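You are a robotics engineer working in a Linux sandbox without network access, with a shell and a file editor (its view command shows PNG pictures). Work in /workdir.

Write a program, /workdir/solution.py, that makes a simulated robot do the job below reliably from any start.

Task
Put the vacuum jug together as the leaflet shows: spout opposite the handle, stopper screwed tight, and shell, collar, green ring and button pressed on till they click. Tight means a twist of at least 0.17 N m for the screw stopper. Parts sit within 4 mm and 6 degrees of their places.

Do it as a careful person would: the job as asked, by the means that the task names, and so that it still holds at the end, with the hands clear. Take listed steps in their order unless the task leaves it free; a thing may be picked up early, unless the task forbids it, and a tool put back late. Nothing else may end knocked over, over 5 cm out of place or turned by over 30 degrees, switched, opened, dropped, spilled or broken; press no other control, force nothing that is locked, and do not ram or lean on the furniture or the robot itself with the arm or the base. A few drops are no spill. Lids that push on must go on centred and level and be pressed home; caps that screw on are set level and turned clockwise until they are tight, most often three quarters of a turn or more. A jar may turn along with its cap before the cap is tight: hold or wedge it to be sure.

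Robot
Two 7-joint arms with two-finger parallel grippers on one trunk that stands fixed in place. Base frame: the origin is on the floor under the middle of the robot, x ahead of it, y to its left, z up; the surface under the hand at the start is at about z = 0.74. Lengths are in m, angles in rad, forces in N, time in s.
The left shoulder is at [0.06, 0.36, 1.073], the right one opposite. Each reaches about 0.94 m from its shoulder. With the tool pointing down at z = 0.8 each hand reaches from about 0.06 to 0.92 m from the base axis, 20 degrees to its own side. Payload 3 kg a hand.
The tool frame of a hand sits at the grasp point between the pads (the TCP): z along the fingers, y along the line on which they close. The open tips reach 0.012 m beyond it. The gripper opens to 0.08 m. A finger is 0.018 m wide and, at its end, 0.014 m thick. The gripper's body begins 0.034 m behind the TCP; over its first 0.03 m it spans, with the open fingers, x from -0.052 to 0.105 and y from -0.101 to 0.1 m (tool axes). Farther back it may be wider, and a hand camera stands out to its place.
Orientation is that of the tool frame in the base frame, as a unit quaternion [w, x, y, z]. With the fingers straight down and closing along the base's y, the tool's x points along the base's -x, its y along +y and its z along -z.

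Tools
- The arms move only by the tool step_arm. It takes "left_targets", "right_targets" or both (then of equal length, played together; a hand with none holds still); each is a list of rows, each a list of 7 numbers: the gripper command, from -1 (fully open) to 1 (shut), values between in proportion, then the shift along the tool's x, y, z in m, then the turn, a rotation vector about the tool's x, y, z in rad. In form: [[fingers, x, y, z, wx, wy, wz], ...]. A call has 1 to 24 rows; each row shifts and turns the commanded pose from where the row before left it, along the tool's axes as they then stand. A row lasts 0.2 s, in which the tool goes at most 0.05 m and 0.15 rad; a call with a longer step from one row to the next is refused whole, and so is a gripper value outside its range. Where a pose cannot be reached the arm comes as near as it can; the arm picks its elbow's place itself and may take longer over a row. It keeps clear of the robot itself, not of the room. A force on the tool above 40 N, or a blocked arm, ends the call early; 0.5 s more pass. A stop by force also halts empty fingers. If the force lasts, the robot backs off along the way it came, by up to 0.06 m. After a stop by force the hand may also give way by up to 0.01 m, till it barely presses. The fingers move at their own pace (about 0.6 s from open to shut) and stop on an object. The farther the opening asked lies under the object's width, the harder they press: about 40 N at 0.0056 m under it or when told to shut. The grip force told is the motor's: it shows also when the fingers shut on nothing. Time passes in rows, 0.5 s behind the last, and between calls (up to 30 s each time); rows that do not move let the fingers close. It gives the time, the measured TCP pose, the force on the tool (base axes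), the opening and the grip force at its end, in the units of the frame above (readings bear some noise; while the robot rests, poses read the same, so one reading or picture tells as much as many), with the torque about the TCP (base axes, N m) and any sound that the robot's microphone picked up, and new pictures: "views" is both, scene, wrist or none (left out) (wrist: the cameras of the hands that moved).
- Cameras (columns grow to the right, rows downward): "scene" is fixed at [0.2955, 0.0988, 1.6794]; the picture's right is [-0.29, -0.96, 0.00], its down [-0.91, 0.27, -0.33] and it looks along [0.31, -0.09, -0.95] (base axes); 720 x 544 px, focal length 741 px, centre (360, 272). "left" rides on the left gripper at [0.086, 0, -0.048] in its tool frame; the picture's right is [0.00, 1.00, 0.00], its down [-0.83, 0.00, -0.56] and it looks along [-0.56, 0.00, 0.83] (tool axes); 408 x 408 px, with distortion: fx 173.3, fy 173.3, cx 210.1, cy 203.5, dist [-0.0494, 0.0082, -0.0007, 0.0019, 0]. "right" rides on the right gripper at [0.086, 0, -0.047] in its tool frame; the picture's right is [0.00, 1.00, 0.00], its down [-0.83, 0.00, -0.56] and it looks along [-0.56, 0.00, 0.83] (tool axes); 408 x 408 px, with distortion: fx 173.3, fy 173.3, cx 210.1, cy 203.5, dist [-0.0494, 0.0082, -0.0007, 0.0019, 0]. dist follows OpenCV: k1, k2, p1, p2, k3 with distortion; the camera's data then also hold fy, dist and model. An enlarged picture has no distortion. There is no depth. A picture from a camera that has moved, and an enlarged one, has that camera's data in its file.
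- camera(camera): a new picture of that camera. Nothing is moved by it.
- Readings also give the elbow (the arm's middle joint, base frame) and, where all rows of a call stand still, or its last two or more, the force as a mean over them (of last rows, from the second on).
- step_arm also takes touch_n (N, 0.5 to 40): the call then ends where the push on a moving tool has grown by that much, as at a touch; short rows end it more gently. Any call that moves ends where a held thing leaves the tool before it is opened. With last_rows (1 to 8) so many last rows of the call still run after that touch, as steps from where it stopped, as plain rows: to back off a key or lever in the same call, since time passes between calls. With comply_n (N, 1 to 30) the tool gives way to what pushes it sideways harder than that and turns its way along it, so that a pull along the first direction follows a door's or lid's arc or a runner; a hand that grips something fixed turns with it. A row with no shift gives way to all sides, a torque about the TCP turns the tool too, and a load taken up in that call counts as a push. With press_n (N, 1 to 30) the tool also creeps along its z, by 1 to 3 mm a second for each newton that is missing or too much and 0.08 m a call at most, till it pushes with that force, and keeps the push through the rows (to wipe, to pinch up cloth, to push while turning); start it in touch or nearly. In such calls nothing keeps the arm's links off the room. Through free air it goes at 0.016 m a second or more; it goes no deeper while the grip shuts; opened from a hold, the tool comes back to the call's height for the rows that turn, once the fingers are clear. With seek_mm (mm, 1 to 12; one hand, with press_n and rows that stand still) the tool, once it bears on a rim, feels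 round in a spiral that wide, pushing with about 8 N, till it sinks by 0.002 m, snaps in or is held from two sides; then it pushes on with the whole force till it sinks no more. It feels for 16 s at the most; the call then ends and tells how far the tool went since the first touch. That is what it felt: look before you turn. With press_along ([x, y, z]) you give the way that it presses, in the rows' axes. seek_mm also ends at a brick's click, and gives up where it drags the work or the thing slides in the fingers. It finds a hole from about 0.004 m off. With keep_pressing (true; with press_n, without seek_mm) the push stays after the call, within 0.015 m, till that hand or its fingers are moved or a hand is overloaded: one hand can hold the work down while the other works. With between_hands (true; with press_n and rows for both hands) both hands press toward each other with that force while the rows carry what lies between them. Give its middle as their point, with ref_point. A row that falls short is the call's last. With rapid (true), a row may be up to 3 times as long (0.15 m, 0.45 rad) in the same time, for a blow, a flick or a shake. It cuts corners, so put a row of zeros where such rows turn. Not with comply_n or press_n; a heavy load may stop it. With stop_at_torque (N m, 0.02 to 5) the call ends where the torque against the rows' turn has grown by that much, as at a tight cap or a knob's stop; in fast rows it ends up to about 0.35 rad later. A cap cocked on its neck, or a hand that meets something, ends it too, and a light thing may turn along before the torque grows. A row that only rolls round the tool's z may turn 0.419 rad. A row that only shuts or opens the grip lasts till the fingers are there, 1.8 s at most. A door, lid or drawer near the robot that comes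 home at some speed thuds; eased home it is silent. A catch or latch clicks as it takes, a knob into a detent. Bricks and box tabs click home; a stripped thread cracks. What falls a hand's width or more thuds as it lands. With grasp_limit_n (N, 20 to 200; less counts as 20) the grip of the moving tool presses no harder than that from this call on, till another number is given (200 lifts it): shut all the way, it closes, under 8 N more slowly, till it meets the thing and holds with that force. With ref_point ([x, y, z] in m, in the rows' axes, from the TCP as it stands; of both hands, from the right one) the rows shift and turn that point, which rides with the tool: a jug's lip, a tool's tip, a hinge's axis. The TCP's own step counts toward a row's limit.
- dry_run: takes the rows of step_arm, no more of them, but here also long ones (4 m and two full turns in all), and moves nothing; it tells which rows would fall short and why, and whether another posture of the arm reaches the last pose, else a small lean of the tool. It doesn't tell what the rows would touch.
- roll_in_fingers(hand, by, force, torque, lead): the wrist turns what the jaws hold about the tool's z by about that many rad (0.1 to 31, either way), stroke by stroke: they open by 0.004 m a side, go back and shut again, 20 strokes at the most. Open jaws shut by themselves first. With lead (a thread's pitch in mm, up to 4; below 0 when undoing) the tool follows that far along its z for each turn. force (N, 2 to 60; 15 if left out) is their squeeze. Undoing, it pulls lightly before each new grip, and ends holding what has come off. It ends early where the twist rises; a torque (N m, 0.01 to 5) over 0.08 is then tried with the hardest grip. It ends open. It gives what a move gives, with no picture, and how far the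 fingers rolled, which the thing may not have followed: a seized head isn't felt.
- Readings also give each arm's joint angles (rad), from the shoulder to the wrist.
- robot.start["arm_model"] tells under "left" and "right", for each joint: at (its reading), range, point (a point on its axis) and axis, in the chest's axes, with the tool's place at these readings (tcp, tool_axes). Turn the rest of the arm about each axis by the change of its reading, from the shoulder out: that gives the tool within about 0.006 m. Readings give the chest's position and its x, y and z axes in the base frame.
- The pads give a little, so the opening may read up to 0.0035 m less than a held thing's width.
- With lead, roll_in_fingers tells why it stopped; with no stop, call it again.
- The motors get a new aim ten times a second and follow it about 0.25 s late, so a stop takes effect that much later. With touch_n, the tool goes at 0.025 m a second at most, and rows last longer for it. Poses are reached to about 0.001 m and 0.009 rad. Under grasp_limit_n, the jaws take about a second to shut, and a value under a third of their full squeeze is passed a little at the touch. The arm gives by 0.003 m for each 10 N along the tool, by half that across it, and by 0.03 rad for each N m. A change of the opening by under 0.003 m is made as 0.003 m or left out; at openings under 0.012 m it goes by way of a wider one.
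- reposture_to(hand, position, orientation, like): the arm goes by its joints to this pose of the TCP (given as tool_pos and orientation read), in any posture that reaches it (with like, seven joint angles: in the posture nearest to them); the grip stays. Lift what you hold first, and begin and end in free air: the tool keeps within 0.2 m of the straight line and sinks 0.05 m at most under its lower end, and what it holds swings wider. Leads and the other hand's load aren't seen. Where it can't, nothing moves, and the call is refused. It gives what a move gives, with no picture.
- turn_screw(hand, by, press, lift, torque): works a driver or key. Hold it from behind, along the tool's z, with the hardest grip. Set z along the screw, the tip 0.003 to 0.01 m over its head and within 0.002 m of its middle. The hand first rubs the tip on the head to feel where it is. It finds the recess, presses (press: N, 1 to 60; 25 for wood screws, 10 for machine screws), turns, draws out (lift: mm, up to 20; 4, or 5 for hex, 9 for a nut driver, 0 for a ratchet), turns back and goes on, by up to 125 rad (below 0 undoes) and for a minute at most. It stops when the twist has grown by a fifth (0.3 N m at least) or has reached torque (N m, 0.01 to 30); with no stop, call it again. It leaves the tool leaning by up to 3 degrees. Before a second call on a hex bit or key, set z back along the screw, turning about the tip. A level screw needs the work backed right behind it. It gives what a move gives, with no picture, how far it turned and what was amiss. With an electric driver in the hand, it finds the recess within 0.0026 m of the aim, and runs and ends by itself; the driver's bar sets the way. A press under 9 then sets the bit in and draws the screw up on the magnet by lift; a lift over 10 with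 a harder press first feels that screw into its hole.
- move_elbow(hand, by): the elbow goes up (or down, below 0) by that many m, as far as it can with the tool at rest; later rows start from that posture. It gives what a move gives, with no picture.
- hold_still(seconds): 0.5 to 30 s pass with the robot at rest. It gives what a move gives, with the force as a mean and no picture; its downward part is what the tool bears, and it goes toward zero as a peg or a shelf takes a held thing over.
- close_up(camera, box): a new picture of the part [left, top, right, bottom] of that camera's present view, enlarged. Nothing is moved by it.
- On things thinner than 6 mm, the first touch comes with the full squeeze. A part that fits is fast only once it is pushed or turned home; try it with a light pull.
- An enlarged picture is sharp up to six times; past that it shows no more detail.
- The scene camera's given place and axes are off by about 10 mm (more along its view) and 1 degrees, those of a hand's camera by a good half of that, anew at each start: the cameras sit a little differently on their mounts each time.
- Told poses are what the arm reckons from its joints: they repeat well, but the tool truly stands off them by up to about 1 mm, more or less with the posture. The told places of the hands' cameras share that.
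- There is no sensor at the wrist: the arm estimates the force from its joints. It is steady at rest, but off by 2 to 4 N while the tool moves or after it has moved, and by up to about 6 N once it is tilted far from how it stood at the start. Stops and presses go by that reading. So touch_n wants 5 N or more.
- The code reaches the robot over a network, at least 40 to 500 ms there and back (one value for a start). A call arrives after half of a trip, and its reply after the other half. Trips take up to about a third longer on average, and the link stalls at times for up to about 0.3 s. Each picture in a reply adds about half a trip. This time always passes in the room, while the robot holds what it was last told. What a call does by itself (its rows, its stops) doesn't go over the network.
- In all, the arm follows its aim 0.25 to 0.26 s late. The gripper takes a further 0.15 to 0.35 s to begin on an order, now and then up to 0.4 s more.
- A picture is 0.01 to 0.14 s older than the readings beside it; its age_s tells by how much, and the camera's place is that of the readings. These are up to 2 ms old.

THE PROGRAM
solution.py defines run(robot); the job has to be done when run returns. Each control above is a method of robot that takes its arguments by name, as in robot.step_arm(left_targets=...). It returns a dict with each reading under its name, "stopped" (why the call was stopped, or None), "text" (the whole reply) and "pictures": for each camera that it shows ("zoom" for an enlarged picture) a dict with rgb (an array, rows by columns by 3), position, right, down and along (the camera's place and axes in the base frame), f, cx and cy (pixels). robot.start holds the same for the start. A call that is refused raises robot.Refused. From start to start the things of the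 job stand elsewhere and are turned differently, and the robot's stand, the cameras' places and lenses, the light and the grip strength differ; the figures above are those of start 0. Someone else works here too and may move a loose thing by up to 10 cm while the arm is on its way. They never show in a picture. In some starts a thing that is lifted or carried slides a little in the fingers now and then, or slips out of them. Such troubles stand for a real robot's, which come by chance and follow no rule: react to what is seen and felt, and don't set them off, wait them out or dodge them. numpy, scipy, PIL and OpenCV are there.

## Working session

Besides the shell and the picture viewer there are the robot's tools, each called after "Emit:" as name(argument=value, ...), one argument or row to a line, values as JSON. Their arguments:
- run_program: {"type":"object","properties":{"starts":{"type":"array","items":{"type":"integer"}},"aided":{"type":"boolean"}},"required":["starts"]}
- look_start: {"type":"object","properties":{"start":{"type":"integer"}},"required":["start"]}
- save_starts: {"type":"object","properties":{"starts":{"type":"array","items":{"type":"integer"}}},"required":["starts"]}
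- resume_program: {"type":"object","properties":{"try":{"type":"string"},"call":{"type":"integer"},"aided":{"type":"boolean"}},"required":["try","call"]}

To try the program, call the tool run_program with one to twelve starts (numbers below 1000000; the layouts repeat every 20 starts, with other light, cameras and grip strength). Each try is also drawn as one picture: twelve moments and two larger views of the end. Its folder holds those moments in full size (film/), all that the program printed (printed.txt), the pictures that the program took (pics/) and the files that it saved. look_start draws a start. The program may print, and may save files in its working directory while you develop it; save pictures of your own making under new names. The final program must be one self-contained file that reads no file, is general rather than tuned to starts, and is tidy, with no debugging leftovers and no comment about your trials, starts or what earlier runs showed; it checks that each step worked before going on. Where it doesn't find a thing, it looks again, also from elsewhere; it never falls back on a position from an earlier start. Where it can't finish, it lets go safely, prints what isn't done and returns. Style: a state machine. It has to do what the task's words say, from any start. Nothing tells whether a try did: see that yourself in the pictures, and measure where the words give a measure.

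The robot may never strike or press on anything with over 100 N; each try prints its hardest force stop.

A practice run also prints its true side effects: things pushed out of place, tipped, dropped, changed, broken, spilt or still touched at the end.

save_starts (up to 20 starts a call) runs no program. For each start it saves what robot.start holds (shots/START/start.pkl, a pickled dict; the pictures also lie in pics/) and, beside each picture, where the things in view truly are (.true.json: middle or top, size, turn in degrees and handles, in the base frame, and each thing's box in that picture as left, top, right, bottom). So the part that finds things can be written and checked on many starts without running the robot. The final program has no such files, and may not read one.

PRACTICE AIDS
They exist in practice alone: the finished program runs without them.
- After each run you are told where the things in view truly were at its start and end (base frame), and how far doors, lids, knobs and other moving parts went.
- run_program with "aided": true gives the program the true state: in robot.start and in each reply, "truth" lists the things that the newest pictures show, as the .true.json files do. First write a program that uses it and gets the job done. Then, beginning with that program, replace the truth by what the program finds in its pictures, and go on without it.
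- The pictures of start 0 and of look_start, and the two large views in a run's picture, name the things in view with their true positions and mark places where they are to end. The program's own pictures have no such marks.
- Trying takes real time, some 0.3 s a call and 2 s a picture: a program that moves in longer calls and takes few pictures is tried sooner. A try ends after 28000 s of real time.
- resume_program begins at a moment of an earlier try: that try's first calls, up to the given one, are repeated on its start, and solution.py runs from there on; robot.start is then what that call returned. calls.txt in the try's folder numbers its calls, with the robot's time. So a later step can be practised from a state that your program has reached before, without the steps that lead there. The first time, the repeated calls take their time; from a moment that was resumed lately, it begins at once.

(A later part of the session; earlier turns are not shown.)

```bash
cd /workdir && ls && ls runs | tail -8 && cat dev/x43.py && cat src/f_find.py
```

```text
dev
log.txt
pics
runs
shots
solution.py
src
src_old
start0
v
087_start323
087_start329
088_start318
089_start318
090_start305
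090_start313
091_start305
091_start313

MOST_TIME=9000
_insert=Job.insert;_dropped=set()
def insert(s):
    name,arm=s.move.name,s.arm
    if name in JUG_BODIES or name=='seal' or name in _dropped: return _insert(s)
    _dropped.add(name);s.troubles=0
    big=s.world.parts['foot'].p[1]>0
    off=(0.010 if big else 0.005)*heading(1.0+len(_dropped))
    goal=Pose(s.move.target.p+off+(STEPS[name].entry+0.012)*UP,s.move.target.R)
    arm.move(goal@arm.hold.inverse(),step=0.01)
    say('   DROP',name,mm(off))
    arm.grip(min(arm.width+0.006,0.08))
    raise Trouble('not dropped')
Job.insert=insert

# ---------------------------------------------------------------- finding things

WORKPLACE = np.array([[0.2, -0.54], [0.86, 0.42]])
HUES = {"cushion": (21, 9), "seal": (211, 16), "ring": (128, 32), "button": (3, 9)}
SEARCH_ORDER = ["seal", "ring", "button", "cushion", "shell", "liner", "collar", "stopper", "basket"]
HANDLE_ROLL = 2.06

# How a part may lie: the tilts of its axis, each with how far from its base it is then gripped.
TIPPED = {
    "cushion": {1.571: 0.012},
    "liner": {1.571: 0.1575},
    "shell": {1.571: 0.1694},
    "seal": {1.571: 0.011, np.pi: -0.0005},
    "collar": {1.571: 0.026, np.pi: 0.01},
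    "basket": {1.459: 0.068},
    "stopper": {1.571: 0.027, 1.232: 0.027, np.pi: 0.019},
    "ring": {1.571: 0.01, np.pi: -0.0035},
    "button": {1.0: 0.014, 1.571: 0.014, np.pi: 0.007},
}


def resting(name, middle, yaw, tilt):
    """A part on the table with its axis tilted toward yaw."""
    R = turn_z(yaw) @ turn([0, tilt, 0])
    return on_table(name, Pose(middle - R @ SHAPES[name].middle, R))


def cells(area, size):
    """The middles of the squares that cover an area of the table, in rows and columns."""
    steps = [np.arange(low + size / 2, high + size / 2 - 1e-6, size) for low, high in area.T]
    x, y = np.meshgrid(*steps, indexing="ij")
    return np.stack([x, y, np.full_like(x, TABLE_Z)], -1)


def best_views(views, point, count):
    """The nearest views that show this point."""
    shown = [view for view in views if view.clear[view.index(view.project(point))]]
    return sorted(shown, key=lambda view: np.linalg.norm(view.pose.p - point))[:count]


def scan(views, shape, poses_at, area, size, step):
    """The shape's best match in each square of the area, the likeliest first."""
    found = []
    for middle in cells(area, size).reshape(-1, 3):
        near = best_views(views, middle, 4)
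        if near:
            found.append(best_match(near, shape, poses_at(middle), grid(step, [size / 2, size / 2, 0]), step))
    return [pose for pose, _ in sorted(found, key=lambda match: -match[1])]


def colour_share(views, name, pose):
    """How much of the part's top has the part's colour; for a grey part, how much has no colour."""
    shape = SHAPES[name]
    top = circle(shape.radius - 4 * MM, shape.height - MM, 5 * MM)[0]
    shares = []
    for view in views:
        hsv, seen = view.colours(pose.place(top))
        hue, slack = HUES.get(name, (0, 0))
        right = (np.abs((hsv[:, 0] - hue + 180) % 360 - 180) < slack) & (hsv[:, 1] > 0.2) if slack else hsv[:, 1] < 0.45
        shares += right[seen].tolist()
    return np.mean(shares) if shares else 0.0


def find_leaflet(views):
    area = np.array([[0.5, -0.4], [1.1, 0.4]])
    found = scan(views, LEAFLET, lambda p: [upright(p, yaw) for yaw in np.arange(-0.6, 0.61, 0.06)], area, 0.2, 0.01)
    poses = [pose.turned(by) for pose in found[:3] for by in (-0.03, 0, 0.03)]
    return best_match(views, LEAFLET, poses, grid(0.005, [0.015, 0.015, 0]), 0.006)[0]


def find_part(views, name, taken, area=WORKPLACE, step=4 * MM, base=0.0, may_lie=False):
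    """The likeliest pose of a part in the area, or None.

    taken: points that other things take up. base: how high over the table the part stands.
    """
    whole, body = SHAPES[name], SHAPES[name].round_part()
    searches = [scan(views, body, lambda p: [upright(p + base * UP)], area, 15 * step, step)]
    for tilt in [tilt for tilt in TIPPED.get(name, ()) if may_lie and tilt < 3][:1]:
        coarse = max(body.span / 8, 5 * MM)
        searches.append(scan(views, body, lambda p: [resting(name, p, yaw, tilt) for yaw in angles(24)],
                             area, 0.17, coarse))
    rated = []
    for found in searches:
        enough = len(rated) + 12
        for pose in found:
            middle, lies = pose.place(body.middle), pose.stance == LYING
            near = best_views(views, middle, 5)
            if len(rated) == enough:
                break
            occupied = np.hypot(*(taken - middle).T[:2]).min() < 0.8 * body.radius
            if not near or occupied or colour_share(near, name, pose) < 0.3:
                continue
            shape = whole if lies and name == "shell" else body
            if lies:
                poses = [resting(name, middle, bearing(pose.axis) + by, pose.tilt).turned(roll)
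                         for by in np.arange(-0.15, 0.16, 0.05) for roll in (HANDLE_ROLL, -HANDLE_ROLL)]
                pose, _ = best_match(near, shape, poses, grid(0.003, [0.012, 0.012, 0]), 0.003)
            pose, quality = fit(near, shape, pose, doubt(step, 0, 0, 0.03 * lies), Pose(middle))
            shown = agreement(near, body, pose, np.zeros((1, 3)), 0.7 * step, 3)[0]
            rated.append(((quality + shown) / 2 * min(1, len(near) / 2), pose))
    score, pose = max(rated, key=lambda match: match[0], default=(0, None))
    if score < 0.3:
        return None
    if whole.rods and pose.stance == STANDING:
        pose, _ = turned_to_fit(best_views(views, pose.place(body.middle), 5), whole, pose, np.pi)
    return pose


def borne_out(views, shape, pose):
    """How well the views, each on its own, show the shape at about this pose."""
    return np.mean([fit([view], shape, home_in([view], shape, pose, [2 * MM, 2 * MM, 0]),
                        doubt(0.5 * MM, 0.5 * MM, 0.01, 0.01), Pose(pose.place(shape.middle)))[1] for view in views])


def find_stance(views, name, middle):
    """How a part stands, lies or leans on something near this point, by enlarged views; and how well that fits."""
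    body, rated = SHAPES[name].round_part(), []
    leanings = [0.25] + [np.pi - 0.25] * (np.pi in TIPPED[name])
    for tilt in (0.0, *TIPPED[name], *leanings):
        turned, free = 0 < tilt < np.pi, tilt in leanings
        at, yaw = middle, 0.0
        for step, reach, turns in ((2.5 * MM, 0.018, angles(36)), (MM, 0.003, np.arange(-0.12, 0.13, 0.03))):
            poses = [resting(name, at, yaw + by, tilt) for by in (turns if turned else [0.0])]
            pose, _ = best_match(views, body, poses, grid(step, [reach, reach, 0]), step, 10)
            at, yaw = pose.place(body.middle), bearing(pose.axis)
        for _ in range(1 + 2 * free):
            pose, _ = fit(views, body, pose, doubt(MM, 2 * MM * free, 0.06 * free, 0.03 * turned), Pose(at))
        rated.append((pose, borne_out(views, body, pose) - 0.1 * free))
    return max(rated, key=lambda match: match[1])


def find_perch(views, name, seat):
    """How a part that has fallen on the jug rests there, near its seat; and how well that fits."""
    shape, middle, rated = FITTED[name], SHAPES[name].middle, []
    shifts = grid(3 * MM, [0.021, 0.021, 0.018]) + seat + middle + 0.015 * UP
    for tilt in np.arange(0, 1.7, 0.2):
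        poses = [Pose(R=turn_z(yaw) @ turn([0, tilt, 0])) @ Pose(-middle) for yaw in angles(int(24 * np.sin(tilt)) + 1)]
        pose, _ = best_match(views, shape, poses, shifts, 3 * MM, 12)
        for _ in range(3):
            pose = home_in(views, shape, pose, [2 * MM] * 3)
            pose, _ = fit(views, shape, pose, doubt(MM, MM, 0.06), Pose(pose.place(shape.middle)))
        rated.append((pose, borne_out(views, shape, pose) * (colour_share(views, name, pose) > 0.5)))
    return max(rated, key=lambda match: match[1])


class TableMap:
    """Where the table is bare, and where things stand on it that are no part of the job."""
    AREA = np.array([[0.1, -0.85], [1.1, 0.6]])
    CELL = 0.005
    SLICE, TALLEST = 0.085, 0.175

    def __init__(self, views, parts, known):
        """The views must hide the known things, whose points are given.

        Uneven light shifts the table's tint, so more of that is allowed if the table seems to end too soon.
        """
        self.cells = cells(self.AREA, self.CELL)
        among = np.vstack([line(a.p, b.p, 0.01) for a, b in itertools.combinations(parts, 2)])
        among[:, 2] = TABLE_Z
        beside_known = cKDTree(known[:, :2]).query(self.cells[..., :2], distance_upper_bound=0.015)[0] < 1
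        for most_tint in (0.035, 0.06):
            plain = [self.like_table(view, among, most_tint) for view in views]
            bare, seen = self.votes(views, plain, 0.0)
            table = max(self.patches((bare > seen / 3) | beside_known, 13), key=np.sum)
            rows, cols = (np.flatnonzero(table.sum(axis) > 40) for axis in (1, 0))
            self.outline = self.cells[rows[[0, -1]], cols[[0, -1]], :2]
            if self.outline[0, 1] < WORKPLACE[0, 1] - 0.1:
                break
        whole = cv2.morphologyEx(table.astype(np.uint8), cv2.MORPH_CLOSE, np.ones((5, 5), np.uint8))
        self.room = np.minimum(cv2.distanceTransform(whole, cv2.DIST_L2, 3) * self.CELL, self.margin(self.cells))
        bare, seen = self.votes(views, plain, self.SLICE)
        self.foreign = np.zeros((0, 3))
        for patch in self.patches((bare == 0) & (seen >= 2) & ~beside_known & (self.margin(self.cells) > 0.12), 4):
            if patch.sum() > 300:
                solid = cv2.erode(cv2.dilate(patch.astype(np.uint8), np.ones((11, 11))), np.ones((9, 9)))
                wall = self.cells[solid > cv2.erode(solid, np.ones((3, 3)))][::2]
                roof = self.cells[::3, ::3][solid[::3, ::3] > 0] + self.TALLEST * UP
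                walls = [wall + z * UP for z in np.linspace(0.03, self.TALLEST, 8)]
                self.foreign = np.vstack([self.foreign, roof, *walls])

    @staticmethod
    def patches(mask, least_width):
        wide = cv2.morphologyEx(mask.astype(np.uint8), cv2.MORPH_OPEN, np.ones((least_width,) * 2, np.uint8))
        count, labels = cv2.connectedComponents(wide)
        return [labels == label for label in range(1, count)]

    @staticmethod
    def like_table(view, among, most_tint):
        at = view.index(view.project(among))
        samples = view.tone[at][view.clear[at] > 0]
        if len(samples) < 50:
            return None
        ratio = np.log(view.tone / np.median(samples, axis=0))
        light = ratio.mean(2)
        tint = np.abs(ratio - light[..., None]).max(2)
        rough = np.linalg.norm(np.concatenate(view.slopes(), 2), axis=2)
        return (tint < most_tint) & (np.abs(light + 0.05) < 0.3) & (cv2.blur(rough, (3, 3)) < 2.5 * view.faint)

    def votes(self, views, plain, height):
        """For each cell: how many views show the table behind it, and how many show it at all."""
        bare = seen = 0
        for view, mask in zip(views, plain):
            if mask is not None:
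                at = view.index(view.project(self.cells + height * UP))
                bare, seen = bare + (mask[at] & view.clear[at]), seen + view.clear[at]
        return bare, seen

    def margin(self, points):
        """How far inside the table's edge the points lie."""
        return np.minimum(points[..., :2] - self.outline[0], self.outline[1] - points[..., :2]).min(-1)
```

```bash
cd /workdir && cat src/h_job.py
```

```text
# ---------------------------------------------------------------- the job

SURVEY_STATIONS = [(0.36, 0.28, -0.05), (0.59, 0.28, 0.3), (0.59, 0.05, 0.3), (0.36, 0.05, -0.05)]
CALIBRATION_STATIONS = [(1.6, 0.086, 0.21), (1.2, 0.22, 0.21), (0.2, 0.0, 0.21), (0.2, 0.086, 0.42), (0.0, 0.2, 0.36),
                        (0.0, 0.28, 0.21), (-1.2, 0.22, 0.21), (-2.9, 0.086, 0.21), (-2.9, 0.0, 0.33)]
EXAMINATION_STATIONS = [(0.0, 0.0), (0.6, 0.09), (-0.9, 0.09), (1.5, 0.09), (-1.8, 0.05), (0.3, 0.16)]
MEETING = np.array([0.5, 0.0, 1.15])
SHELL_BORE_Z = 0.151
FAINT, PLAIN, CLEAR, CERTAIN = 0.22, 0.35, 0.45, 0.75
LIGHT_PRESS = 7
TIGHT_TWIST, HARD_TWIST = 0.2, 0.55
SEAL_NIP = 0.035
MOST_TROUBLES, MOST_TIME = 14, 2400


class Job:
    """The state machine. A state is a method that returns the next state.

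    survey -> calibrate -> locate -> (examine) -> choose -> approach -> drag or haul -> survey
                                                                     -> pick -> (hand_over) -> carry
    carry -> set_aside -> choose
          -> aim -> (sleeve) -> insert -> press, release or screw and release -> inspect -> choose
    A missing click leads to mend, trouble in any state to recover, and the last state is finish.

    unchecked names a part that has been let go in the jug and not yet been seen there.
    upset names the parts that may have tipped over, each with the places where it was sought in vain.
    """

    def __init__(self, robot):
        self.robot = robot
        self.arms = [Arm(robot, "left"), Arm(robot, "right")]
        self.world = World(self.arms)
        self.views = []
        self.move = None
        self.unchecked = None
        self.upset = {}
        self.jug_lost = False
        self.troubles = 0
        self.setbacks = 0
        self.latched_before = 0
        self.clicks_given_up = 0
        self.twists = []
        self.doubts = []

    def run(self):
        state = self.survey
        while state:
            try:
                state = state()
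            except (Trouble, self.robot.Refused) as trouble:
                print(f"{state.__name__}: {trouble}")
                self.troubles += 1
                state = self.recover if state != self.finish else None
        if self.clicks_missing > 0:
            self.doubts.append("a joint was not heard to click, or has come open")
        for name in self.world.to_do:
            print(f"Not done: the {name} is not fitted.")
        for reason in self.doubts:
            print(f"Not sure: {reason}.")
        if not self.world.to_do and not self.doubts:
            print("The jug is put together.")

    @property
    def latched(self):
        """How many joints have clicked and not come open again, by what was heard."""
        return sum(arm.heard["snap"] - arm.heard["pop"] for arm in self.arms)

    @property
    def clicks_missing(self):
        return len(self.world.pressed_on) - self.latched

    @property
    def doubtful(self):
        """The upset parts that are too small for the survey to tell how they lie."""
        return [name for name in self.upset if name in TIPPED and name not in JUG_BODIES]

    @property
    def spent(self):
        return self.troubles > MOST_TROUBLES or self.arm.time > MOST_TIME

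    # ------------------------------------------------------------ moving and measuring

    def travel(self, goal, arm=None):
        """Goes up, across and down to the goal, and comes down only with the elbow where the plans have it."""
        arm, obstacles = arm or self.arm, self.world.obstacles()
        way = route(arm, goal, obstacles)
        if apart(arm.pose.p, goal.p) < 0.11 and np.linalg.norm(goal.R - arm.pose.R) < 0.5:
            return arm.move(*way, goal)
        arm.move(*way)
        if not arm.raise_elbow():
            free_air = Pose(arm.free_air(goal.p), goal.R)
            arm.move(*route(arm, free_air, obstacles), free_air)
            arm.unwind(free_air)
            way = route(arm, goal, obstacles)
            arm.move(*way)
            arm.raise_elbow()
        if way[-1].p[2] > goal.p[2] + MM:
            arm.move(goal)

    def rehearse(self, tool):
        """Whether the arm can come down to this pose; if not, the pose is barred from later plans."""
        arm = self.arm
        if arm.can_follow([*route(arm, tool.raised(0.1), self.world.obstacles()), tool.raised(0.1), tool]):
            return True
        arm.barred.append(tool)
        if len(arm.barred) > 20:
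            raise Trouble(f"the {arm.side} arm does not reach as it was planned")
        return False

    def park(self, arm):
        goal = tool_down([0.45, 0.6 * arm.sign, 1.2], 0.5 * arm.sign)
        if apart(arm.pose.p, goal.p) > 0.03:
            self.arm = arm
            self.travel(goal)

    def other(self, arm):
        return self.arms[arm is self.arms[0]]

    def use(self, arm):
        self.park(self.other(arm))
        self.arm = arm

    def overhead(self, point, tool):
        """Where the camera looks straight down on a point, with the hand turned as the tool is."""
        for back in (0.0, CAMERA_OFFSET / 2, CAMERA_OFFSET):
            found = vantage(self.arm, point, facing(tool), self.world.obstacles(), back, 0.1)
            if found:
                return found
        return tool.raised(0.1)

    def measure(self, shape, guess, tools, reach, freedom):
        """Looks at a shape from each of the tool poses. Gives its pose, or None if it is not there."""
        self.views = []
        for tool in tools:
            self.travel(tool)
            self.views.append(self.arm.hide_part(self.arm.look_at(shape, guess, max(reach))))
            pose = home_in(self.views, shape, guess, reach)
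            pose, _ = fit(self.views, shape, pose, freedom, Pose(pose.place(shape.middle)))
            for view in self.views:
                starts = pose, home_in([view], shape, pose, [2 * MM, 2 * MM, 0])
                if all(fit([view], shape, start, doubt(0.3 * MM, 0.3 * MM))[1] < PLAIN for start in starts):
                    return None
        return pose

    def measure_jug(self, name, tool, lifts):
        """Measures by one of its parts where the jug stands: from overhead, then from so far over the tool pose."""
        pose = self.world.parts[name]
        tools = [self.overhead(top(name, pose), tool), *map(tool.raised, lifts)]
        seen = self.measure(FITTED[name], pose, tools, [0.006, 0.006, 0.002], doubt(MM, MM))
        if seen is None:
            self.jug_lost = True
            raise Trouble("the jug is no longer where it was")
        self.world.place_jug(seen.p)
        return seen

    def measure_yaw(self, name, pose):
        """Looks at the handle or the spout and gives the pose turned to match.

        From close by the handle may lie hidden behind the jug's top, so in any doubt it looks from high above too.
        """
        arm, shape, yaw = self.arm, POINTERS[name], facing(self.arm.pose)
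        found = [turned_to_fit([arm.look_at(shape, pose, 0.015)], shape, pose, 0.3)]
        for (back, height), swing in itertools.product([(0.025, 0.22), (0.045, 0.15)], (0.0, 0.8, -0.8, 1.8, -1.8)):
            if found[-1][1] >= (CLEAR if len(found) > 1 else CERTAIN) or len(found) > 4:
                break
            tool = vantage(arm, top(name, pose), yaw + swing, self.world.obstacles(), back, height)
            if tool:
                self.travel(tool)
                turned, _ = turned_to_fit([arm.look_at(CLOSE[name], pose, 0.07)], shape, pose, np.pi)
                found.append(turned_to_fit([arm.look_at(shape, turned, 0.015)], shape, turned, 0.1))
        turned, quality = max(found, key=lambda match: match[1])
        if quality < PLAIN:
            raise Trouble(f"it is not to be seen how the {name} is turned")
        return turned

    def measure_hold(self):
        """Looks how the part sits in the fingers, since it may have slid. Tells whether that could be seen.

        The seal is out of shape while it is nipped across its middle; only the grip's force tells of it then.
        """
        arm = self.arm
        if arm.part == "seal" and arm.width > SEAL_NIP:
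            return True
        if slanted(arm.hold) and SHAPES[arm.part].height > 0.05:
            return self.measure_swing()
        shape = CLOSE[arm.part]
        view = arm.look_at(SHAPES["collar"] if arm.part == "collar" else shape, arm.part_pose, 4 * MM)
        sideways = arm.part != "cushion"
        tilt = sideways and shape.height < 0.1
        pose = home_in([view], shape, arm.part_pose, [0, 2 * MM * sideways, 5 * MM], arm.pose.R)
        pose, quality = fit([view], shape, pose, [0, MM * sideways, MM, 0.01 * tilt, 0.02 * tilt, 0],
                            Pose(pose.place(shape.middle), arm.pose.R))
        if quality < CLEAR and tilt:
            other = self.swung(view, shape, 0.0)
            pose, quality = other if other[1] >= min(CERTAIN, max(quality, FAINT) + 0.35) else (pose, quality)
        if quality < FAINT and sideways:
            return False
        if arm.part == "collar":
            turned, quality = turned_to_fit([view], SHAPES["collar"], pose, 0.1)
            pose = turned if quality >= CLEAR else pose
        arm.hold = arm.pose.inverse() @ pose
        return arm.part != "shell" or self.measure_skirt() or quality >= CLEAR

    def measure_skirt(self):
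        """Finds from its lower end how the upright shell hangs, if the steel stands out from what lies behind."""
        arm = self.arm
        view = arm.look_at(SKIRT, arm.part_pose, 8 * MM)
        pose, self.views = arm.part_pose, [view]
        neck = Pose(top("shell", pose))
        skirt, _ = fit([view], SKIRT, home_in([view], SKIRT, pose, [8 * MM, 8 * MM, 0]), doubt(MM, 0))
        pose = neck @ Pose(R=turn_between(pose.axis, neck.p - skirt.p)) @ neck.inverse() @ pose
        pose, quality = fit([view], SKIRT, pose, doubt(0, 0, 0.005), neck)
        if quality >= CLEAR:
            arm.hold = arm.pose.inverse() @ pose
        return quality >= CLEAR

    def measure_swing(self):
        """Finds how far a tall part, held at a slant, has swung toward plumb between the pads."""
        arm, shape = self.arm, SHAPES[self.arm.part]
        axis, up = arm.hold.axis, arm.pose.R[2]
        plumb = wrap(np.arctan2(up[0], up[2]) - np.arctan2(axis[0], axis[2]))
        pose, quality = self.swung(arm.look_at(shape, arm.part_pose, 0.3 * shape.height), shape, plumb)
        if quality >= PLAIN:
            arm.hold = arm.pose.inverse() @ pose
        return quality >= PLAIN

    def swung(self, view, shape, likely):
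        """Fits the held part to the view, supposing that it has slid and swung between the pads."""
        arm, hinge = self.arm, Pose([0, 0, PAD])
        poses = [arm.pose @ hinge @ Pose(R=turn([0, swing, 0])) @ hinge.inverse() @ arm.hold
                 for swing in np.arange(min(likely, 0) - 0.15, max(likely, 0) + 0.16, 0.03)]
        pose, _ = best_match([view], shape, poses, grid(MM, [4 * MM, 2 * MM, 9 * MM]) @ arm.pose.R.T, MM, 8)
        return fit([view], shape, pose, [2 * MM, MM, 2 * MM, 0.03, 0.03, 0.02], arm.pose)

    def check_hold(self):
        if not self.measure_hold():
            raise Trouble(f"the {self.arm.part} does not sit right in the fingers")

    def line_up(self, goal):
        """Brings the held part to the goal, coming at it anew until the arm lands true."""
        arm = self.arm
        pilot = SHELL_BORE_Z * UP * (arm.part == "shell")
        for attempt in range(8):
            tool = goal @ arm.hold.inverse()
            aside = Pose(tool.p + 3 * MM * unit(np.cross(tool.p - arm.shoulder, UP)) + 4 * MM * UP, tool.R)
            arm.move(aside, tool.raised(4 * MM), tool, step=0.02)
            self.check_hold()
            pose, slack = arm.part_pose, 1 + 0.2 * attempt
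            lean = np.linalg.norm(pose.axis - goal.axis) * SHAPES[arm.part].height
            if apart(pose.place(pilot), goal.place(pilot)) < 0.3 * MM * slack and lean < MM * slack:
                return

    def push_home(self, most):
        """Pushes down by small steps until it clicks or the force has grown by most; then eases off."""
        arm, idle = self.arm, self.arm.push
        for _ in range(14):
            if self.latched > self.latched_before or arm.push - idle > most:
                break
            arm.play([arm.row(1.3 * MM * arm.press_way)])
        arm.play([arm.row(-arm.GIVE * max(arm.push - idle - 3, 0) * arm.press_way)])

    def push_with_fingertips(self, name):
        """Comes down on a part that clicks, pushes it home and goes up again."""
        arm, self.latched_before = self.arm, self.latched
        arm.grip(STEPS[name].pusher)
        arm.descend(0.06, 1.5 * MM)
        self.push_home(33)
        arm.move(arm.pose.raised(0.04), step=0.02)

    def take(self, arm, name, pose, width, side=0.0):
        """Closes the fingers on a part, whose middle then lies so far to the side."""
        before, nip = arm.spread, SEAL_NIP * (name == "seal" and width > SEAL_NIP)
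        arm.grip(nip, grasp_limit_n=STEPS[name].squeeze)
        if not (arm.gripping and -0.008 < arm.opening - (nip or width) < 0.002):
            arm.grip(before)
            raise Trouble(f"the fingers have missed the {name}")
        arm.part, arm.width, arm.hold = name, width, arm.pose.inverse() @ pose
        arm.hold.p[1] += side - arm.hold.place(CLOSE[name].middle)[1]

    def let_go(self):
        """Opens the fingers and draws them back. If they jam against something, they try a little higher."""
        arm = self.arm
        arm.part, opening = None, min(arm.width + (0.007 if arm.pose.tilt > 3 else 0.018), arm.WIDEST)
        for _ in range(3):
            arm.grip(opening)
            if arm.opening > opening - 2.5 * MM:
                break
            arm.grip(0)
            arm.move(arm.pose.raised(4 * MM))
        arm.move(arm.pose @ Pose([0, 0, -0.045]), step=0.02)

    # ------------------------------------------------------------ states: finding things

    def survey(self):
        """Takes pictures of the whole table, from other angles each time."""
        yaw = (0.0, 0.4, -0.4)[self.troubles % 3]
        self.views = []
        for arm in sorted(self.arms, key=lambda arm: arm is not self.arm):
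            self.use(arm)
            arm.set_fingers(arm.WIDEST)
            for x, y, pitch in SURVEY_STATIONS:
                self.travel(tool_down([x, y * arm.sign - 0.01, 1.1], yaw, pitch))
                self.views.append(arm.look_around())
        return self.locate if all(arm.camera.calibrated for arm in self.arms) else self.calibrate

    def calibrate(self):
        """Looks at the foot from many sides to learn how each camera sits on its hand."""
        self.world.fixtures = find_leaflet(self.views).place(LEAFLET.cloud)
        foot, shape = find_part(self.views, "foot", self.world.fixtures, step=8 * MM), SHAPES["foot"]
        if foot is None:
            raise Trouble("the foot is not to be seen")
< truncated lines 314-472 >
...lf.haul}.get(kind, self.pick)

    def drag(self):
        """Pins the part with the fingertips and slides it. It may lag behind, so it is looked for anew."""
        arm, move = self.arm, self.move
        goal = (move.target @ move.hold.inverse()).at_height(arm.pose.p[2])
        rows = [arm.row()] * 5 + arm.rows(arm.sweep(arm.pose, goal), 0.008)
        arm.play(rows, press_n=LIGHT_PRESS, press_along=(-UP @ arm.pose.R).tolist())
        self.world.parts[move.name] = move.target
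        arm.move(arm.pose.raised(0.07), step=0.02)
        return self.survey

    def haul(self):
        """Carries the whole jug a little way, just over the table."""
        _, name, arm, _, target, _ = self.move
        self.take(arm, name, self.world.parts[name], STEPS[name].width)
        arm.part, lifted = None, arm.pose.raised(0.01)
        arm.move(lifted, (target @ arm.hold.inverse()).at_height(lifted.p[2]), step=0.008)
        arm.descend(0.015, 1.5 * MM)
        self.world.place_jug(target.p)
        self.let_go()
        return self.survey

    def pick(self):
        kind, name, arm, hold = self.move[:4]
        pose = self.world.parts[name]
        self.take(arm, name, pose, grasp_width(kind, name), hold.place(CLOSE[name].middle)[1])
        del self.world.parts[name]
        self.upset.pop(name, None)
        arm.move(arm.pose.raised(0.03 + 0.8 * SHAPES[name].height * (pose.stance == LYING)), step=0.012)
        self.check_hold()
        return self.carry

    def hand_over(self):
        """Turns a part over: the hands meet face to face in free air, and the other one takes it by its top."""
        giver, name = self.arm, self.arm.part
        taker = self.other(giver)
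        waiting = {arm: tool_down(MEETING + [0, 0.2 * arm.sign, 0.05], np.pi / 4) for arm in self.arms}
        across = {arm: Pose(MEETING, turn([-arm.sign * np.pi / 2, 0, 0]) @ waiting[arm].R) for arm in self.arms}
        taker.set_fingers(2 * SHAPES[name].radius + 0.018)
        for arm in (giver, taker):
            self.travel(waiting[arm], arm)
        self.check_hold()
        grasp, back = STEPS[name].grasp * UP, Pose([0, 0, -0.07])
        offer = Pose(MEETING, across[giver].R @ turn_between(giver.hold.axis, UP)) @ Pose(-giver.hold.place(grasp))
        try:
            giver.move(offer)
            reach = Pose(giver.part_pose.place(grasp), across[taker].R)
            taker.move(reach @ back)
            taker.move(reach, step=0.015)
            self.take(taker, name, giver.part_pose, 2 * SHAPES[name].radius)
            self.arm, giver.part = taker, None
        finally:
            empty = self.other(self.arm)
            empty.grip(2 * SHAPES[name].radius + 0.018)
            empty.move(empty.pose @ back, step=0.02)
            empty.move(waiting[empty])
            self.arm.move(waiting[self.arm])
        self.use(taker)
        self.check_hold()
        return self.carry

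    def carry(self):
        """Decides, by how the part really sits in the hand, where and how it is to be set down."""
        arm, world, name = self.arm, self.world, self.arm.part
        if arm.hold.axis[2] > 0.5:
            return self.hand_over
        for kind, targets, least_gap in world.destinations(self.move, arm):
            move = world.placing(kind, name, arm, arm.hold, targets, ROOMY)
            if move.gap > least_gap:
                if not self.rehearse(move.target @ arm.hold.inverse()):
                    return self.carry
                self.move = move
                return self.aim if kind == FIT else self.set_aside
        raise Trouble(f"there is no place for the {name}")

    def set_aside(self):
        arm, name, target = self.arm, self.move.name, self.move.target
        for _ in range(3):
            self.travel(target.raised(0.03) @ arm.hold.inverse())
            if self.measure_hold() and np.linalg.norm(arm.part_pose.axis - target.axis) < 0.03:
                break
        arm.move(target.raised(0.012) @ arm.hold.inverse(), step=0.01)
        arm.descend(gap_under(name, arm.part_pose) + 8 * MM, 1.5 * MM)
        pose = arm.part_pose
        if gap_under(name, pose) > 8 * MM:
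            self.world.fixtures = np.vstack([self.world.fixtures, pose.p])
            raise Trouble(f"something is in the way under the {name}")
        pose = self.world.parts[name] = on_table(name, pose if self.move.kind == SHIFT else upright(pose.p, pose.yaw))
        self.let_go()
        if slanted(arm.hold) or not self.measure(CLOSE[name], pose, [arm.pose], [0.005, 0.005, 0], doubt(MM, 0)):
            self.upset[name] = []
        return self.choose

    # ------------------------------------------------------------ states: fitting a part

    def aim(self):
        """Measures, with the hand that holds the part, where the jug stands."""
        arm, name, target = self.arm, self.move.name, self.move.target
        step = STEPS[name]
        seen = self.measure_jug(step.onto, target @ arm.hold.inverse(), [step.entry + 0.02] * (name != "shell"))
        if name == "basket":
            views, seal = self.views[:1], seen.raised(STEPS["seal"].seat - STEPS["collar"].seat)
            bore, quality = fit(views, SEAL_BORE, home_in(views, SEAL_BORE, seal, [2 * MM, 2 * MM, 0]), doubt(MM, 0))
            seen = Pose(0.7 * bore.p + 0.3 * seen.p) if quality >= CLEAR else seen
        self.move = self.move._replace(target=Pose(seen.at_height(target.p[2]).p, target.R))
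        return self.sleeve if name == "shell" else self.insert

    def sleeve(self):
        """Lowers the shell over the liner, and aims its neck at the liner's and its skirt at the foot."""
        arm, target, foot = self.arm, self.move.target, self.world.parts["foot"]
        self.travel(target.raised(0.182) @ arm.hold.inverse())
        self.check_hold()
        arm.move(target.raised(0.175) @ arm.hold.inverse())
        if arm.descend(0.13, 0.005) > 3 * MM:
            raise Trouble("the shell does not go over the liner")
        self.check_hold()
        self.views[0].hide(arm.part_pose.place(SHAPES["shell"].hull))
        shape = SHAPES["foot"]
        seen, quality = fit(self.views, shape, home_in(self.views, shape, foot, [3 * MM, 3 * MM, 0]), doubt(MM, 0))
        if quality >= PLAIN:
            base = seen.at_height(target.p[2]).p
            leaning = turn_between(UP, target.place(SHELL_BORE_Z * UP) - base)
            self.move = self.move._replace(target=Pose(base, leaning @ target.R))
        return self.insert

    def insert(self):
        arm, name, target = self.arm, self.move.name, self.move.target
        step = STEPS[name]
        self.latched_before, self.twists = self.latched, []
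        self.line_up(target.raised(step.entry + 3 * MM))
        lowest = target.p[2] + step.grasp + step.rest - 2 * MM
        for feel in (False, True):
            if feel:
                arm.play([arm.row()] * 2, press_n=8, seek_mm=3)
                arm.move(arm.pose.at_height(max(arm.pose.p[2], lowest)))
            arm.descend(arm.pose.p[2] - lowest, 1.5 * MM)
            if arm.part_pose.p[2] - target.p[2] < step.rest + 3 * MM:
                arm.part, self.unchecked, self.setbacks = None, name, 0
                return self.screw if name == "stopper" else self.release if step.pusher is None else self.press
        raise Trouble(f"the {name} does not go in")

    def press(self):
        """Presses the part on till it clicks: in the grip, and if that slips, with the fingertips."""
        self.push_home(28)
        self.let_go()
        if self.latched <= self.latched_before:
            self.push_with_fingertips(self.move.name)
        return self.inspect

    def mend(self):
        """Presses on the top of the jug, and so on every joint, since one has not clicked or has come open."""
        world, missing = self.world, self.clicks_missing
        topmost, pressed = world.fitted[-1], world.pressed_on[-1]
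        point = top(topmost, world.parts[topmost]) + 0.03 * UP
        arm = min(self.arms, key=lambda arm: apart(arm.shoulder, point))
        tools = [tool_down(point, world.spout_yaw() + flip + by) for flip in (0, np.pi) for by in (0, 0.5, -0.5)]
        tool, _ = roomiest(arm, tools, STEPS[pressed].pusher, world.obstacles(*world.fitted), None, ROOMY)
        if tool:
            self.use(arm)
            seen = self.measure_jug(topmost, tool, [0.02])
            arm.move(Pose(seen.at_height(point[2]).p, tool.R), step=0.01)
            self.push_with_fingertips(pressed)
        if self.clicks_missing >= missing:
            self.clicks_given_up = self.clicks_missing
        return self.choose

    def screw(self):
        """Turns the stopper clockwise till the twist rises.

        The hand presses the jug to the table, so that it turns along only at well over the twist asked for.
        """
        arm, twists = self.arm, self.twists
        grasp = self.world.seats("stopper")[0].raised(0.037)
        first, last = len(twists), len(twists) + (13 if twists else 45)
        for regrip in range(7):
            if regrip or arm.roll_left(1) < 1 or not arm.gripping:
                self.grip_anew(grasp)
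            pressing = dict(press_n=LIGHT_PRESS, press_along=arm.press_way.tolist(), keep_pressing=True)
            arm.play([arm.row()] * 5, **pressing)
            done = False
            while not done and arm.gripping and arm.roll_left(1) > 0.3 and arm.pose.p[2] > grasp.p[2] - 5.5 * MM:
                pressing["press_along"] = arm.press_way.tolist()
                arm.play([arm.row(spin=[0, 0, 0.12])] * 3, **pressing)
                twists.append(arm.twist)
                tight = len(twists) >= first + 3 and self.twist_rise(3) > TIGHT_TWIST
                done = tight or self.twist_rise(1) > HARD_TWIST or len(twists) >= last
            arm.play([arm.row(-arm.GIVE * LIGHT_PRESS * arm.press_way)])
            if done:
                break
        return self.release

    def twist_rise(self, strokes):
        """By how much the twist of the last strokes lies over that of the free turns."""
        return np.mean(self.twists[-strokes:]) - np.median(self.twists[:-3]) if len(self.twists) > 8 else 0.0

    def grip_anew(self, grasp):
        """Opens the fingers, winds the wrist back and takes the stopper again."""
        arm = self.arm
        arm.grip(0.066)
        start = tool_down(grasp.p, facing(arm.pose))
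        if apart(arm.pose.p, grasp.p) > 0.005:
            self.travel(start.raised(0.04))
        back = max(arm.roll_left(-1), 0)
        arm.move(*(start.turned(-by) for by in np.linspace(0, back, 20)))
        arm.settle(start.turned(-back))
        arm.grip(0, grasp_limit_n=200)
        if abs(arm.opening - STEPS["stopper"].width) > 2.5 * MM:
            raise Trouble("the fingers have missed the stopper")

    def release(self):
        self.let_go()
        return self.inspect

    def inspect(self):
        """Checks from two sides that the part sits level and at its height."""
        world, (_, name, arm, hold, target, _) = self.world, self.move
        self.use(arm)
        seat = world.parts[name] = upright(world.seats(name)[0].p, target.yaw)
        tool = seat.turned(0.4 * self.setbacks) @ hold.inverse()
        tool = tool_down(tool.p, facing(arm.pose if name == "stopper" and not self.setbacks else tool))
        tools = [tool.raised(0.045), self.overhead(top(name, seat), tool)]
        seen = self.measure(FITTED[name], seat.raised(3 * MM), tools, [0.004, 0.004, 0.007], doubt(MM, MM, 0.03))
        if seen is None:
            self.jug_lost, self.setbacks = True, self.setbacks + 1
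            self.unchecked = name if self.setbacks < 2 else None
            raise Trouble(f"the {name} is not to be seen in the jug")
        unpressed = self.upset.pop(name, None) is not None and STEPS[name].pusher is not None
        home = seen.p[2] - seat.p[2] < 2.5 * MM and seen.tilt < 0.07 and not unpressed
        if not home and name != "stopper":
            world.parts[name], self.unchecked = upright(seen.p, seat.yaw), None
            self.troubles += 1
            return self.choose
        if name in ("shell", "seal", "collar", "stopper"):
            before = world.parts["shell"]
            shell = world.parts["shell"] = self.measure_yaw("shell", Pose(seen.at_height(before.p[2]).p, before.R))
            world.place_jug(seen.p, shell.yaw)
            if name == "collar" and abs(wrap(self.measure_yaw(name, upright(seen.p, seat.yaw)).yaw - shell.yaw)) > 0.1:
                self.doubts.append("the spout does not seem to be opposite the handle")
            turned_along = abs(wrap(shell.yaw - before.yaw)) > 0.25
            if name == "stopper" and not (home and (turned_along or self.twist_rise(1) > HARD_TWIST)):
                self.troubles += 1
                return self.finish if self.spent or len(self.twists) > 80 else self.screw
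        world.fitted.append(name)
        world.place_jug(world.parts["foot"].p)
        self.unchecked = None
        return self.choose

    # ------------------------------------------------------------ states: trouble and the end

    def recover(self):
        """Gets the hand clear and takes the job up again. A part that keeps giving trouble is set down first."""
        arm = self.arm
        if self.troubles > MOST_TROUBLES + 3:
            return self.finish
        arm.play([arm.row()] * 3)
        if not arm.part:
            foot = self.world.parts.get("foot")
            in_foot = foot and np.linalg.norm(arm.pose.p - foot.p) < 0.05
            arm.grip(min(arm.opening + 0.008, WIDEST_IN_FOOT if in_foot else arm.WIDEST))
        for each in self.arms:
            if each.caught:
                each.work_free()
        if arm.pose.p[2] < 1.0 + 0.1 * (arm.part == "shell"):
            arm.move(arm.pose.raised(0.2 if arm.part == "shell" else 0.1), step=0.02)
        if arm.part:
            self.setbacks += 1
            if self.move.kind == FIT and (self.setbacks > 2 or self.spent):
                self.move = self.move._replace(kind=ASIDE, target=None)
            return self.seek_jug if self.jug_lost and not self.spent else self.carry
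        if self.spent:
            return self.finish
        if self.move and self.move.name in self.world.to_do and not self.unchecked:
            name = self.move.name
            self.upset.setdefault(name, [])
            if name not in self.world.parts and self.move.kind == FIT and apart(arm.pose.p, self.move.target.p) < 0.03:
                self.unchecked, self.setbacks = name, 1
        return self.inspect if self.unchecked and not self.jug_lost else self.survey

    def finish(self):
        """Takes both hands clear. What is still held is lowered till it rests."""
        arm = self.arm
        if arm.part:
            arm.descend(gap_under(arm.part, arm.part_pose) + 3 * MM, 3 * MM)
            self.let_go()
        for arm in sorted(self.arms, key=lambda arm: arm is not self.arm):
            self.park(arm)


def run(robot):
    Job(robot).run()
```

```bash
cd /workdir && sed -n 308,475p src/h_job.py
```

```text
    def calibrate(self):
        """Looks at the foot from many sides to learn how each camera sits on its hand."""
        self.world.fixtures = find_leaflet(self.views).place(LEAFLET.cloud)
        foot, shape = find_part(self.views, "foot", self.world.fixtures, step=8 * MM), SHAPES["foot"]
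        if foot is None:
            raise Trouble("the foot is not to be seen")
        for arm in sorted(self.arms, key=lambda arm: arm is not self.arm):
            if arm.camera.calibrated:
                continue
            self.use(arm)
            views, mounts = [], []
            for roll, back, height in CALIBRATION_STATIONS:
                yaw = bearing(foot.p - arm.shoulder) + arm.sign * roll
                tool = vantage(arm, foot.place(shape.height * UP), yaw, self.world.fixtures, back, height)
                if tool:
                    self.travel(tool)
                    views.append(arm.look_at(shape, foot, 0.02))
                    mounts.append(arm.pose.inverse() @ views[-1].told)
            foot, agreeing = calibrate(arm.camera, views, foot) if views else (foot, 0)
            if agreeing < max(3, 0.7 * len(views)):
                arm.camera.fix = Pose()
                raise Trouble("the views of the foot do not agree")
            arm.camera.mount = Pose(np.mean([mount.p for mount in mounts], 0),
                                    Rotation.from_matrix([mount.R for mount in mounts]).mean().as_matrix())
            arm.camera.calibrated = True
        self.world.place_jug(foot.p)
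        return self.locate

    def find_jug(self, taken):
        """Looks in the views for the jug round its last place."""
        world = self.world
        outermost = [name for name in JUG_BODIES if name in world.fitted][-1]
        for name in [self.unchecked] * (self.unchecked in JUG_BODIES) + [outermost]:
            area = world.parts["foot"].p[:2] + [[-0.15], [0.15]]
            pose = find_part(self.views, name, taken, area, base=seat_height(name))
            if pose:
                if self.jug_lost or apart(pose.p, world.parts["foot"].p) > 0.012:
                    world.place_jug(pose.p, pose.yaw)
                self.jug_lost = False
                return
        if self.jug_lost:
            raise Trouble("the jug is not to be seen")

    def find_loose(self, name, taken):
        """Looks in the views for a loose part: where the parts usually stand, then all over the table.

        A small part that is nowhere on the table may have fallen on the jug, and is to be examined there.
        """
        table, pose = self.world.table, None
        if not self.upset.get(name):
            pose = find_part(self.views, name, taken, may_lie=name == "shell" or name in self.upset)
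        if pose is None and table:
            taken = np.vstack([taken, *self.upset.setdefault(name, [])])
            pose = find_part(self.views, name, taken, table.outline, may_lie=True)
        if pose is None:
            self.upset[name] = []
            if not (table and name == self.world.to_do[0] and name in self.doubtful):
                raise Trouble(f"the {name} is not to be seen")
        return pose or self.world.seats(name)[0]

    def locate(self):
        """Finds the leaflet, the loose parts and the free table in the survey's pictures."""
        world, views = self.world, self.views
        leaflet = find_leaflet(views)
        known = [leaflet.place(LEAFLET.cloud)]
        self.find_jug(known[0])
        for view in views:
            view.hide(leaflet.place(LEAFLET.hull))
        parts = {}
        self.upset = {**{name: [] for name, pose in world.parts.items() if pose.stance != STANDING}, **self.upset}
        for name in world.fitted + [name for name in SEARCH_ORDER if name in world.to_do and name != self.unchecked]:
            taken = np.vstack([*known, world.fixtures])
            pose = parts[name] = world.parts[name] if name in world.fitted else self.find_loose(name, taken)
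            known.append(pose.place(SHAPES[name].cloud))
            for view in views:
                view.hide(pose.place(SHAPES[name].hull))
        if world.table is None:
            world.table = TableMap(views, parts.values(), np.vstack(known))
        world.parts, world.fixtures = parts, np.vstack([known[0], world.table.foreign])
        return self.choose

    def examine(self):
        """Looks from close by how a small part that may have tipped over has come to rest."""
        world, name = self.world, self.doubtful[0]
        shape, pose, views = SHAPES[name], world.parts[name], []
        on_jug = apart(pose.p, world.parts["foot"].p) < ON_JUG
        spot = world.seats(name)[0] if on_jug else upright(pose.place(shape.middle)).at_height(TABLE_Z)
        for arm in sorted(self.arms, key=lambda arm: apart(arm.shoulder, spot.p)):
            for swing, back in EXAMINATION_STATIONS:
                yaw = bearing(spot.p - arm.shoulder) + arm.sign * swing
                tool = len(views) < 3 and vantage(arm, spot.p, yaw, world.obstacles(), back, 0.15)
                if tool:
                    self.use(arm)
                    self.travel(tool)
                    views.append(arm.look_at(shape, spot, 0.03))
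        pose, quality = (find_perch if on_jug else find_stance)(views, name, spot.p) if views else (None, 0.0)
        if quality < CLEAR:
            self.upset[name].append(spot.p)
            raise Trouble(f"the {name} is not where it was thought to be")
        world.parts[name] = turned_to_fit(views, shape, pose, np.pi)[0] if shape.rods else pose
        del self.upset[name]
        return self.choose

    def seek_jug(self):
        """With a part in the hand, looks from high up for where the jug has gone."""
        arm, world = self.arm, self.world
        jug = world.parts["foot"].p
        jug_height = max(top(name, world.parts[name])[2] for name in world.fitted) - TABLE_Z
        height = max(jug_height + SHAPES[arm.part].height + 0.16, 0.3)
        self.views = []
        for swing, back in ((0.9, 0.0), (0.3, 0.2), (0.0, -0.08), (-0.9, 0.1), (-1.8, 0.0)):
            yaw = bearing(jug - arm.shoulder) + arm.sign * swing + 0.3 * (self.troubles % 2)
            tool = vantage(arm, jug, yaw, world.obstacles(), back, height)
            if tool:
                self.travel(arm.pose.at_height(max(arm.pose.p[2], tool.p[2])))
                self.travel(tool)
                self.views.append(arm.hide_part(arm.look_around()))
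        self.find_jug(world.obstacles(*world.fitted))
        return self.carry

    # ------------------------------------------------------------ states: moving a part

    def choose(self):
        if self.unchecked:
            return self.inspect
        if self.clicks_missing > self.clicks_given_up and not self.spent:
            return self.mend
        if not self.world.to_do or self.spent:
            return self.finish
        if self.doubtful:
            return self.examine
        self.move, self.setbacks = self.world.next_move(), 0
        return self.approach

    def approach(self):
        """Looks at the part from close by, and brings the open fingers over it."""
        world, (kind, name, arm, hold) = self.world, self.move[:4]
        self.use(arm)
        pose = world.parts[name]
        tool = pose @ hold.inverse()
        if not self.rehearse(tool):
            return self.choose
        arm.set_fingers(pins(name, pose)[1] if kind == DRAG else approach_opening(kind, name, pose))
        if kind == HAUL:
            self.measure_jug(world.fitted[-1], tool, [0.045])
            seen = world.parts[name]
        elif pose.stance == LYING:
            seen = self.measure(SHAPES[name], pose, [tool.raised(0.14), tool.raised(0.07)],
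                                [0.008, 0.008, 0], doubt(2 * MM, 0, 0, 0.03))
        else:
            seen = self.measure(CLOSE[name], pose, [self.overhead(summit(name, pose), tool), tool.raised(0.045)],
                                [0.008, 0.008, 0.002], doubt(MM, MM))
        if seen is None:
            raise Trouble(f"the {name} is no longer where it was")
        if name == "collar" and pose.stance == STANDING:
            seen = self.measure_yaw(name, seen)
        world.parts[name] = seen
        tool = seen.at_height(pose.p[2]) @ hold.inverse()
        if arm.pose.p[2] > tool.p[2] + 0.08:
            self.travel(tool.raised(0.045))
        arm.move(tool.raised(0.035), step=0.02)
        if arm.descend(arm.pose.p[2] - tool.p[2], 0.005) > (8 * MM if kind == DRAG else 3 * MM):
            arm.barred.append(tool)
            raise Trouble(f"something is in the way over the {name}")
        return {DRAG: self.drag, HAUL: self.haul}.get(kind, self.pick)

    def drag(self):
        """Pins the part with the fingertips and slides it. It may lag behind, so it is looked for anew."""
```

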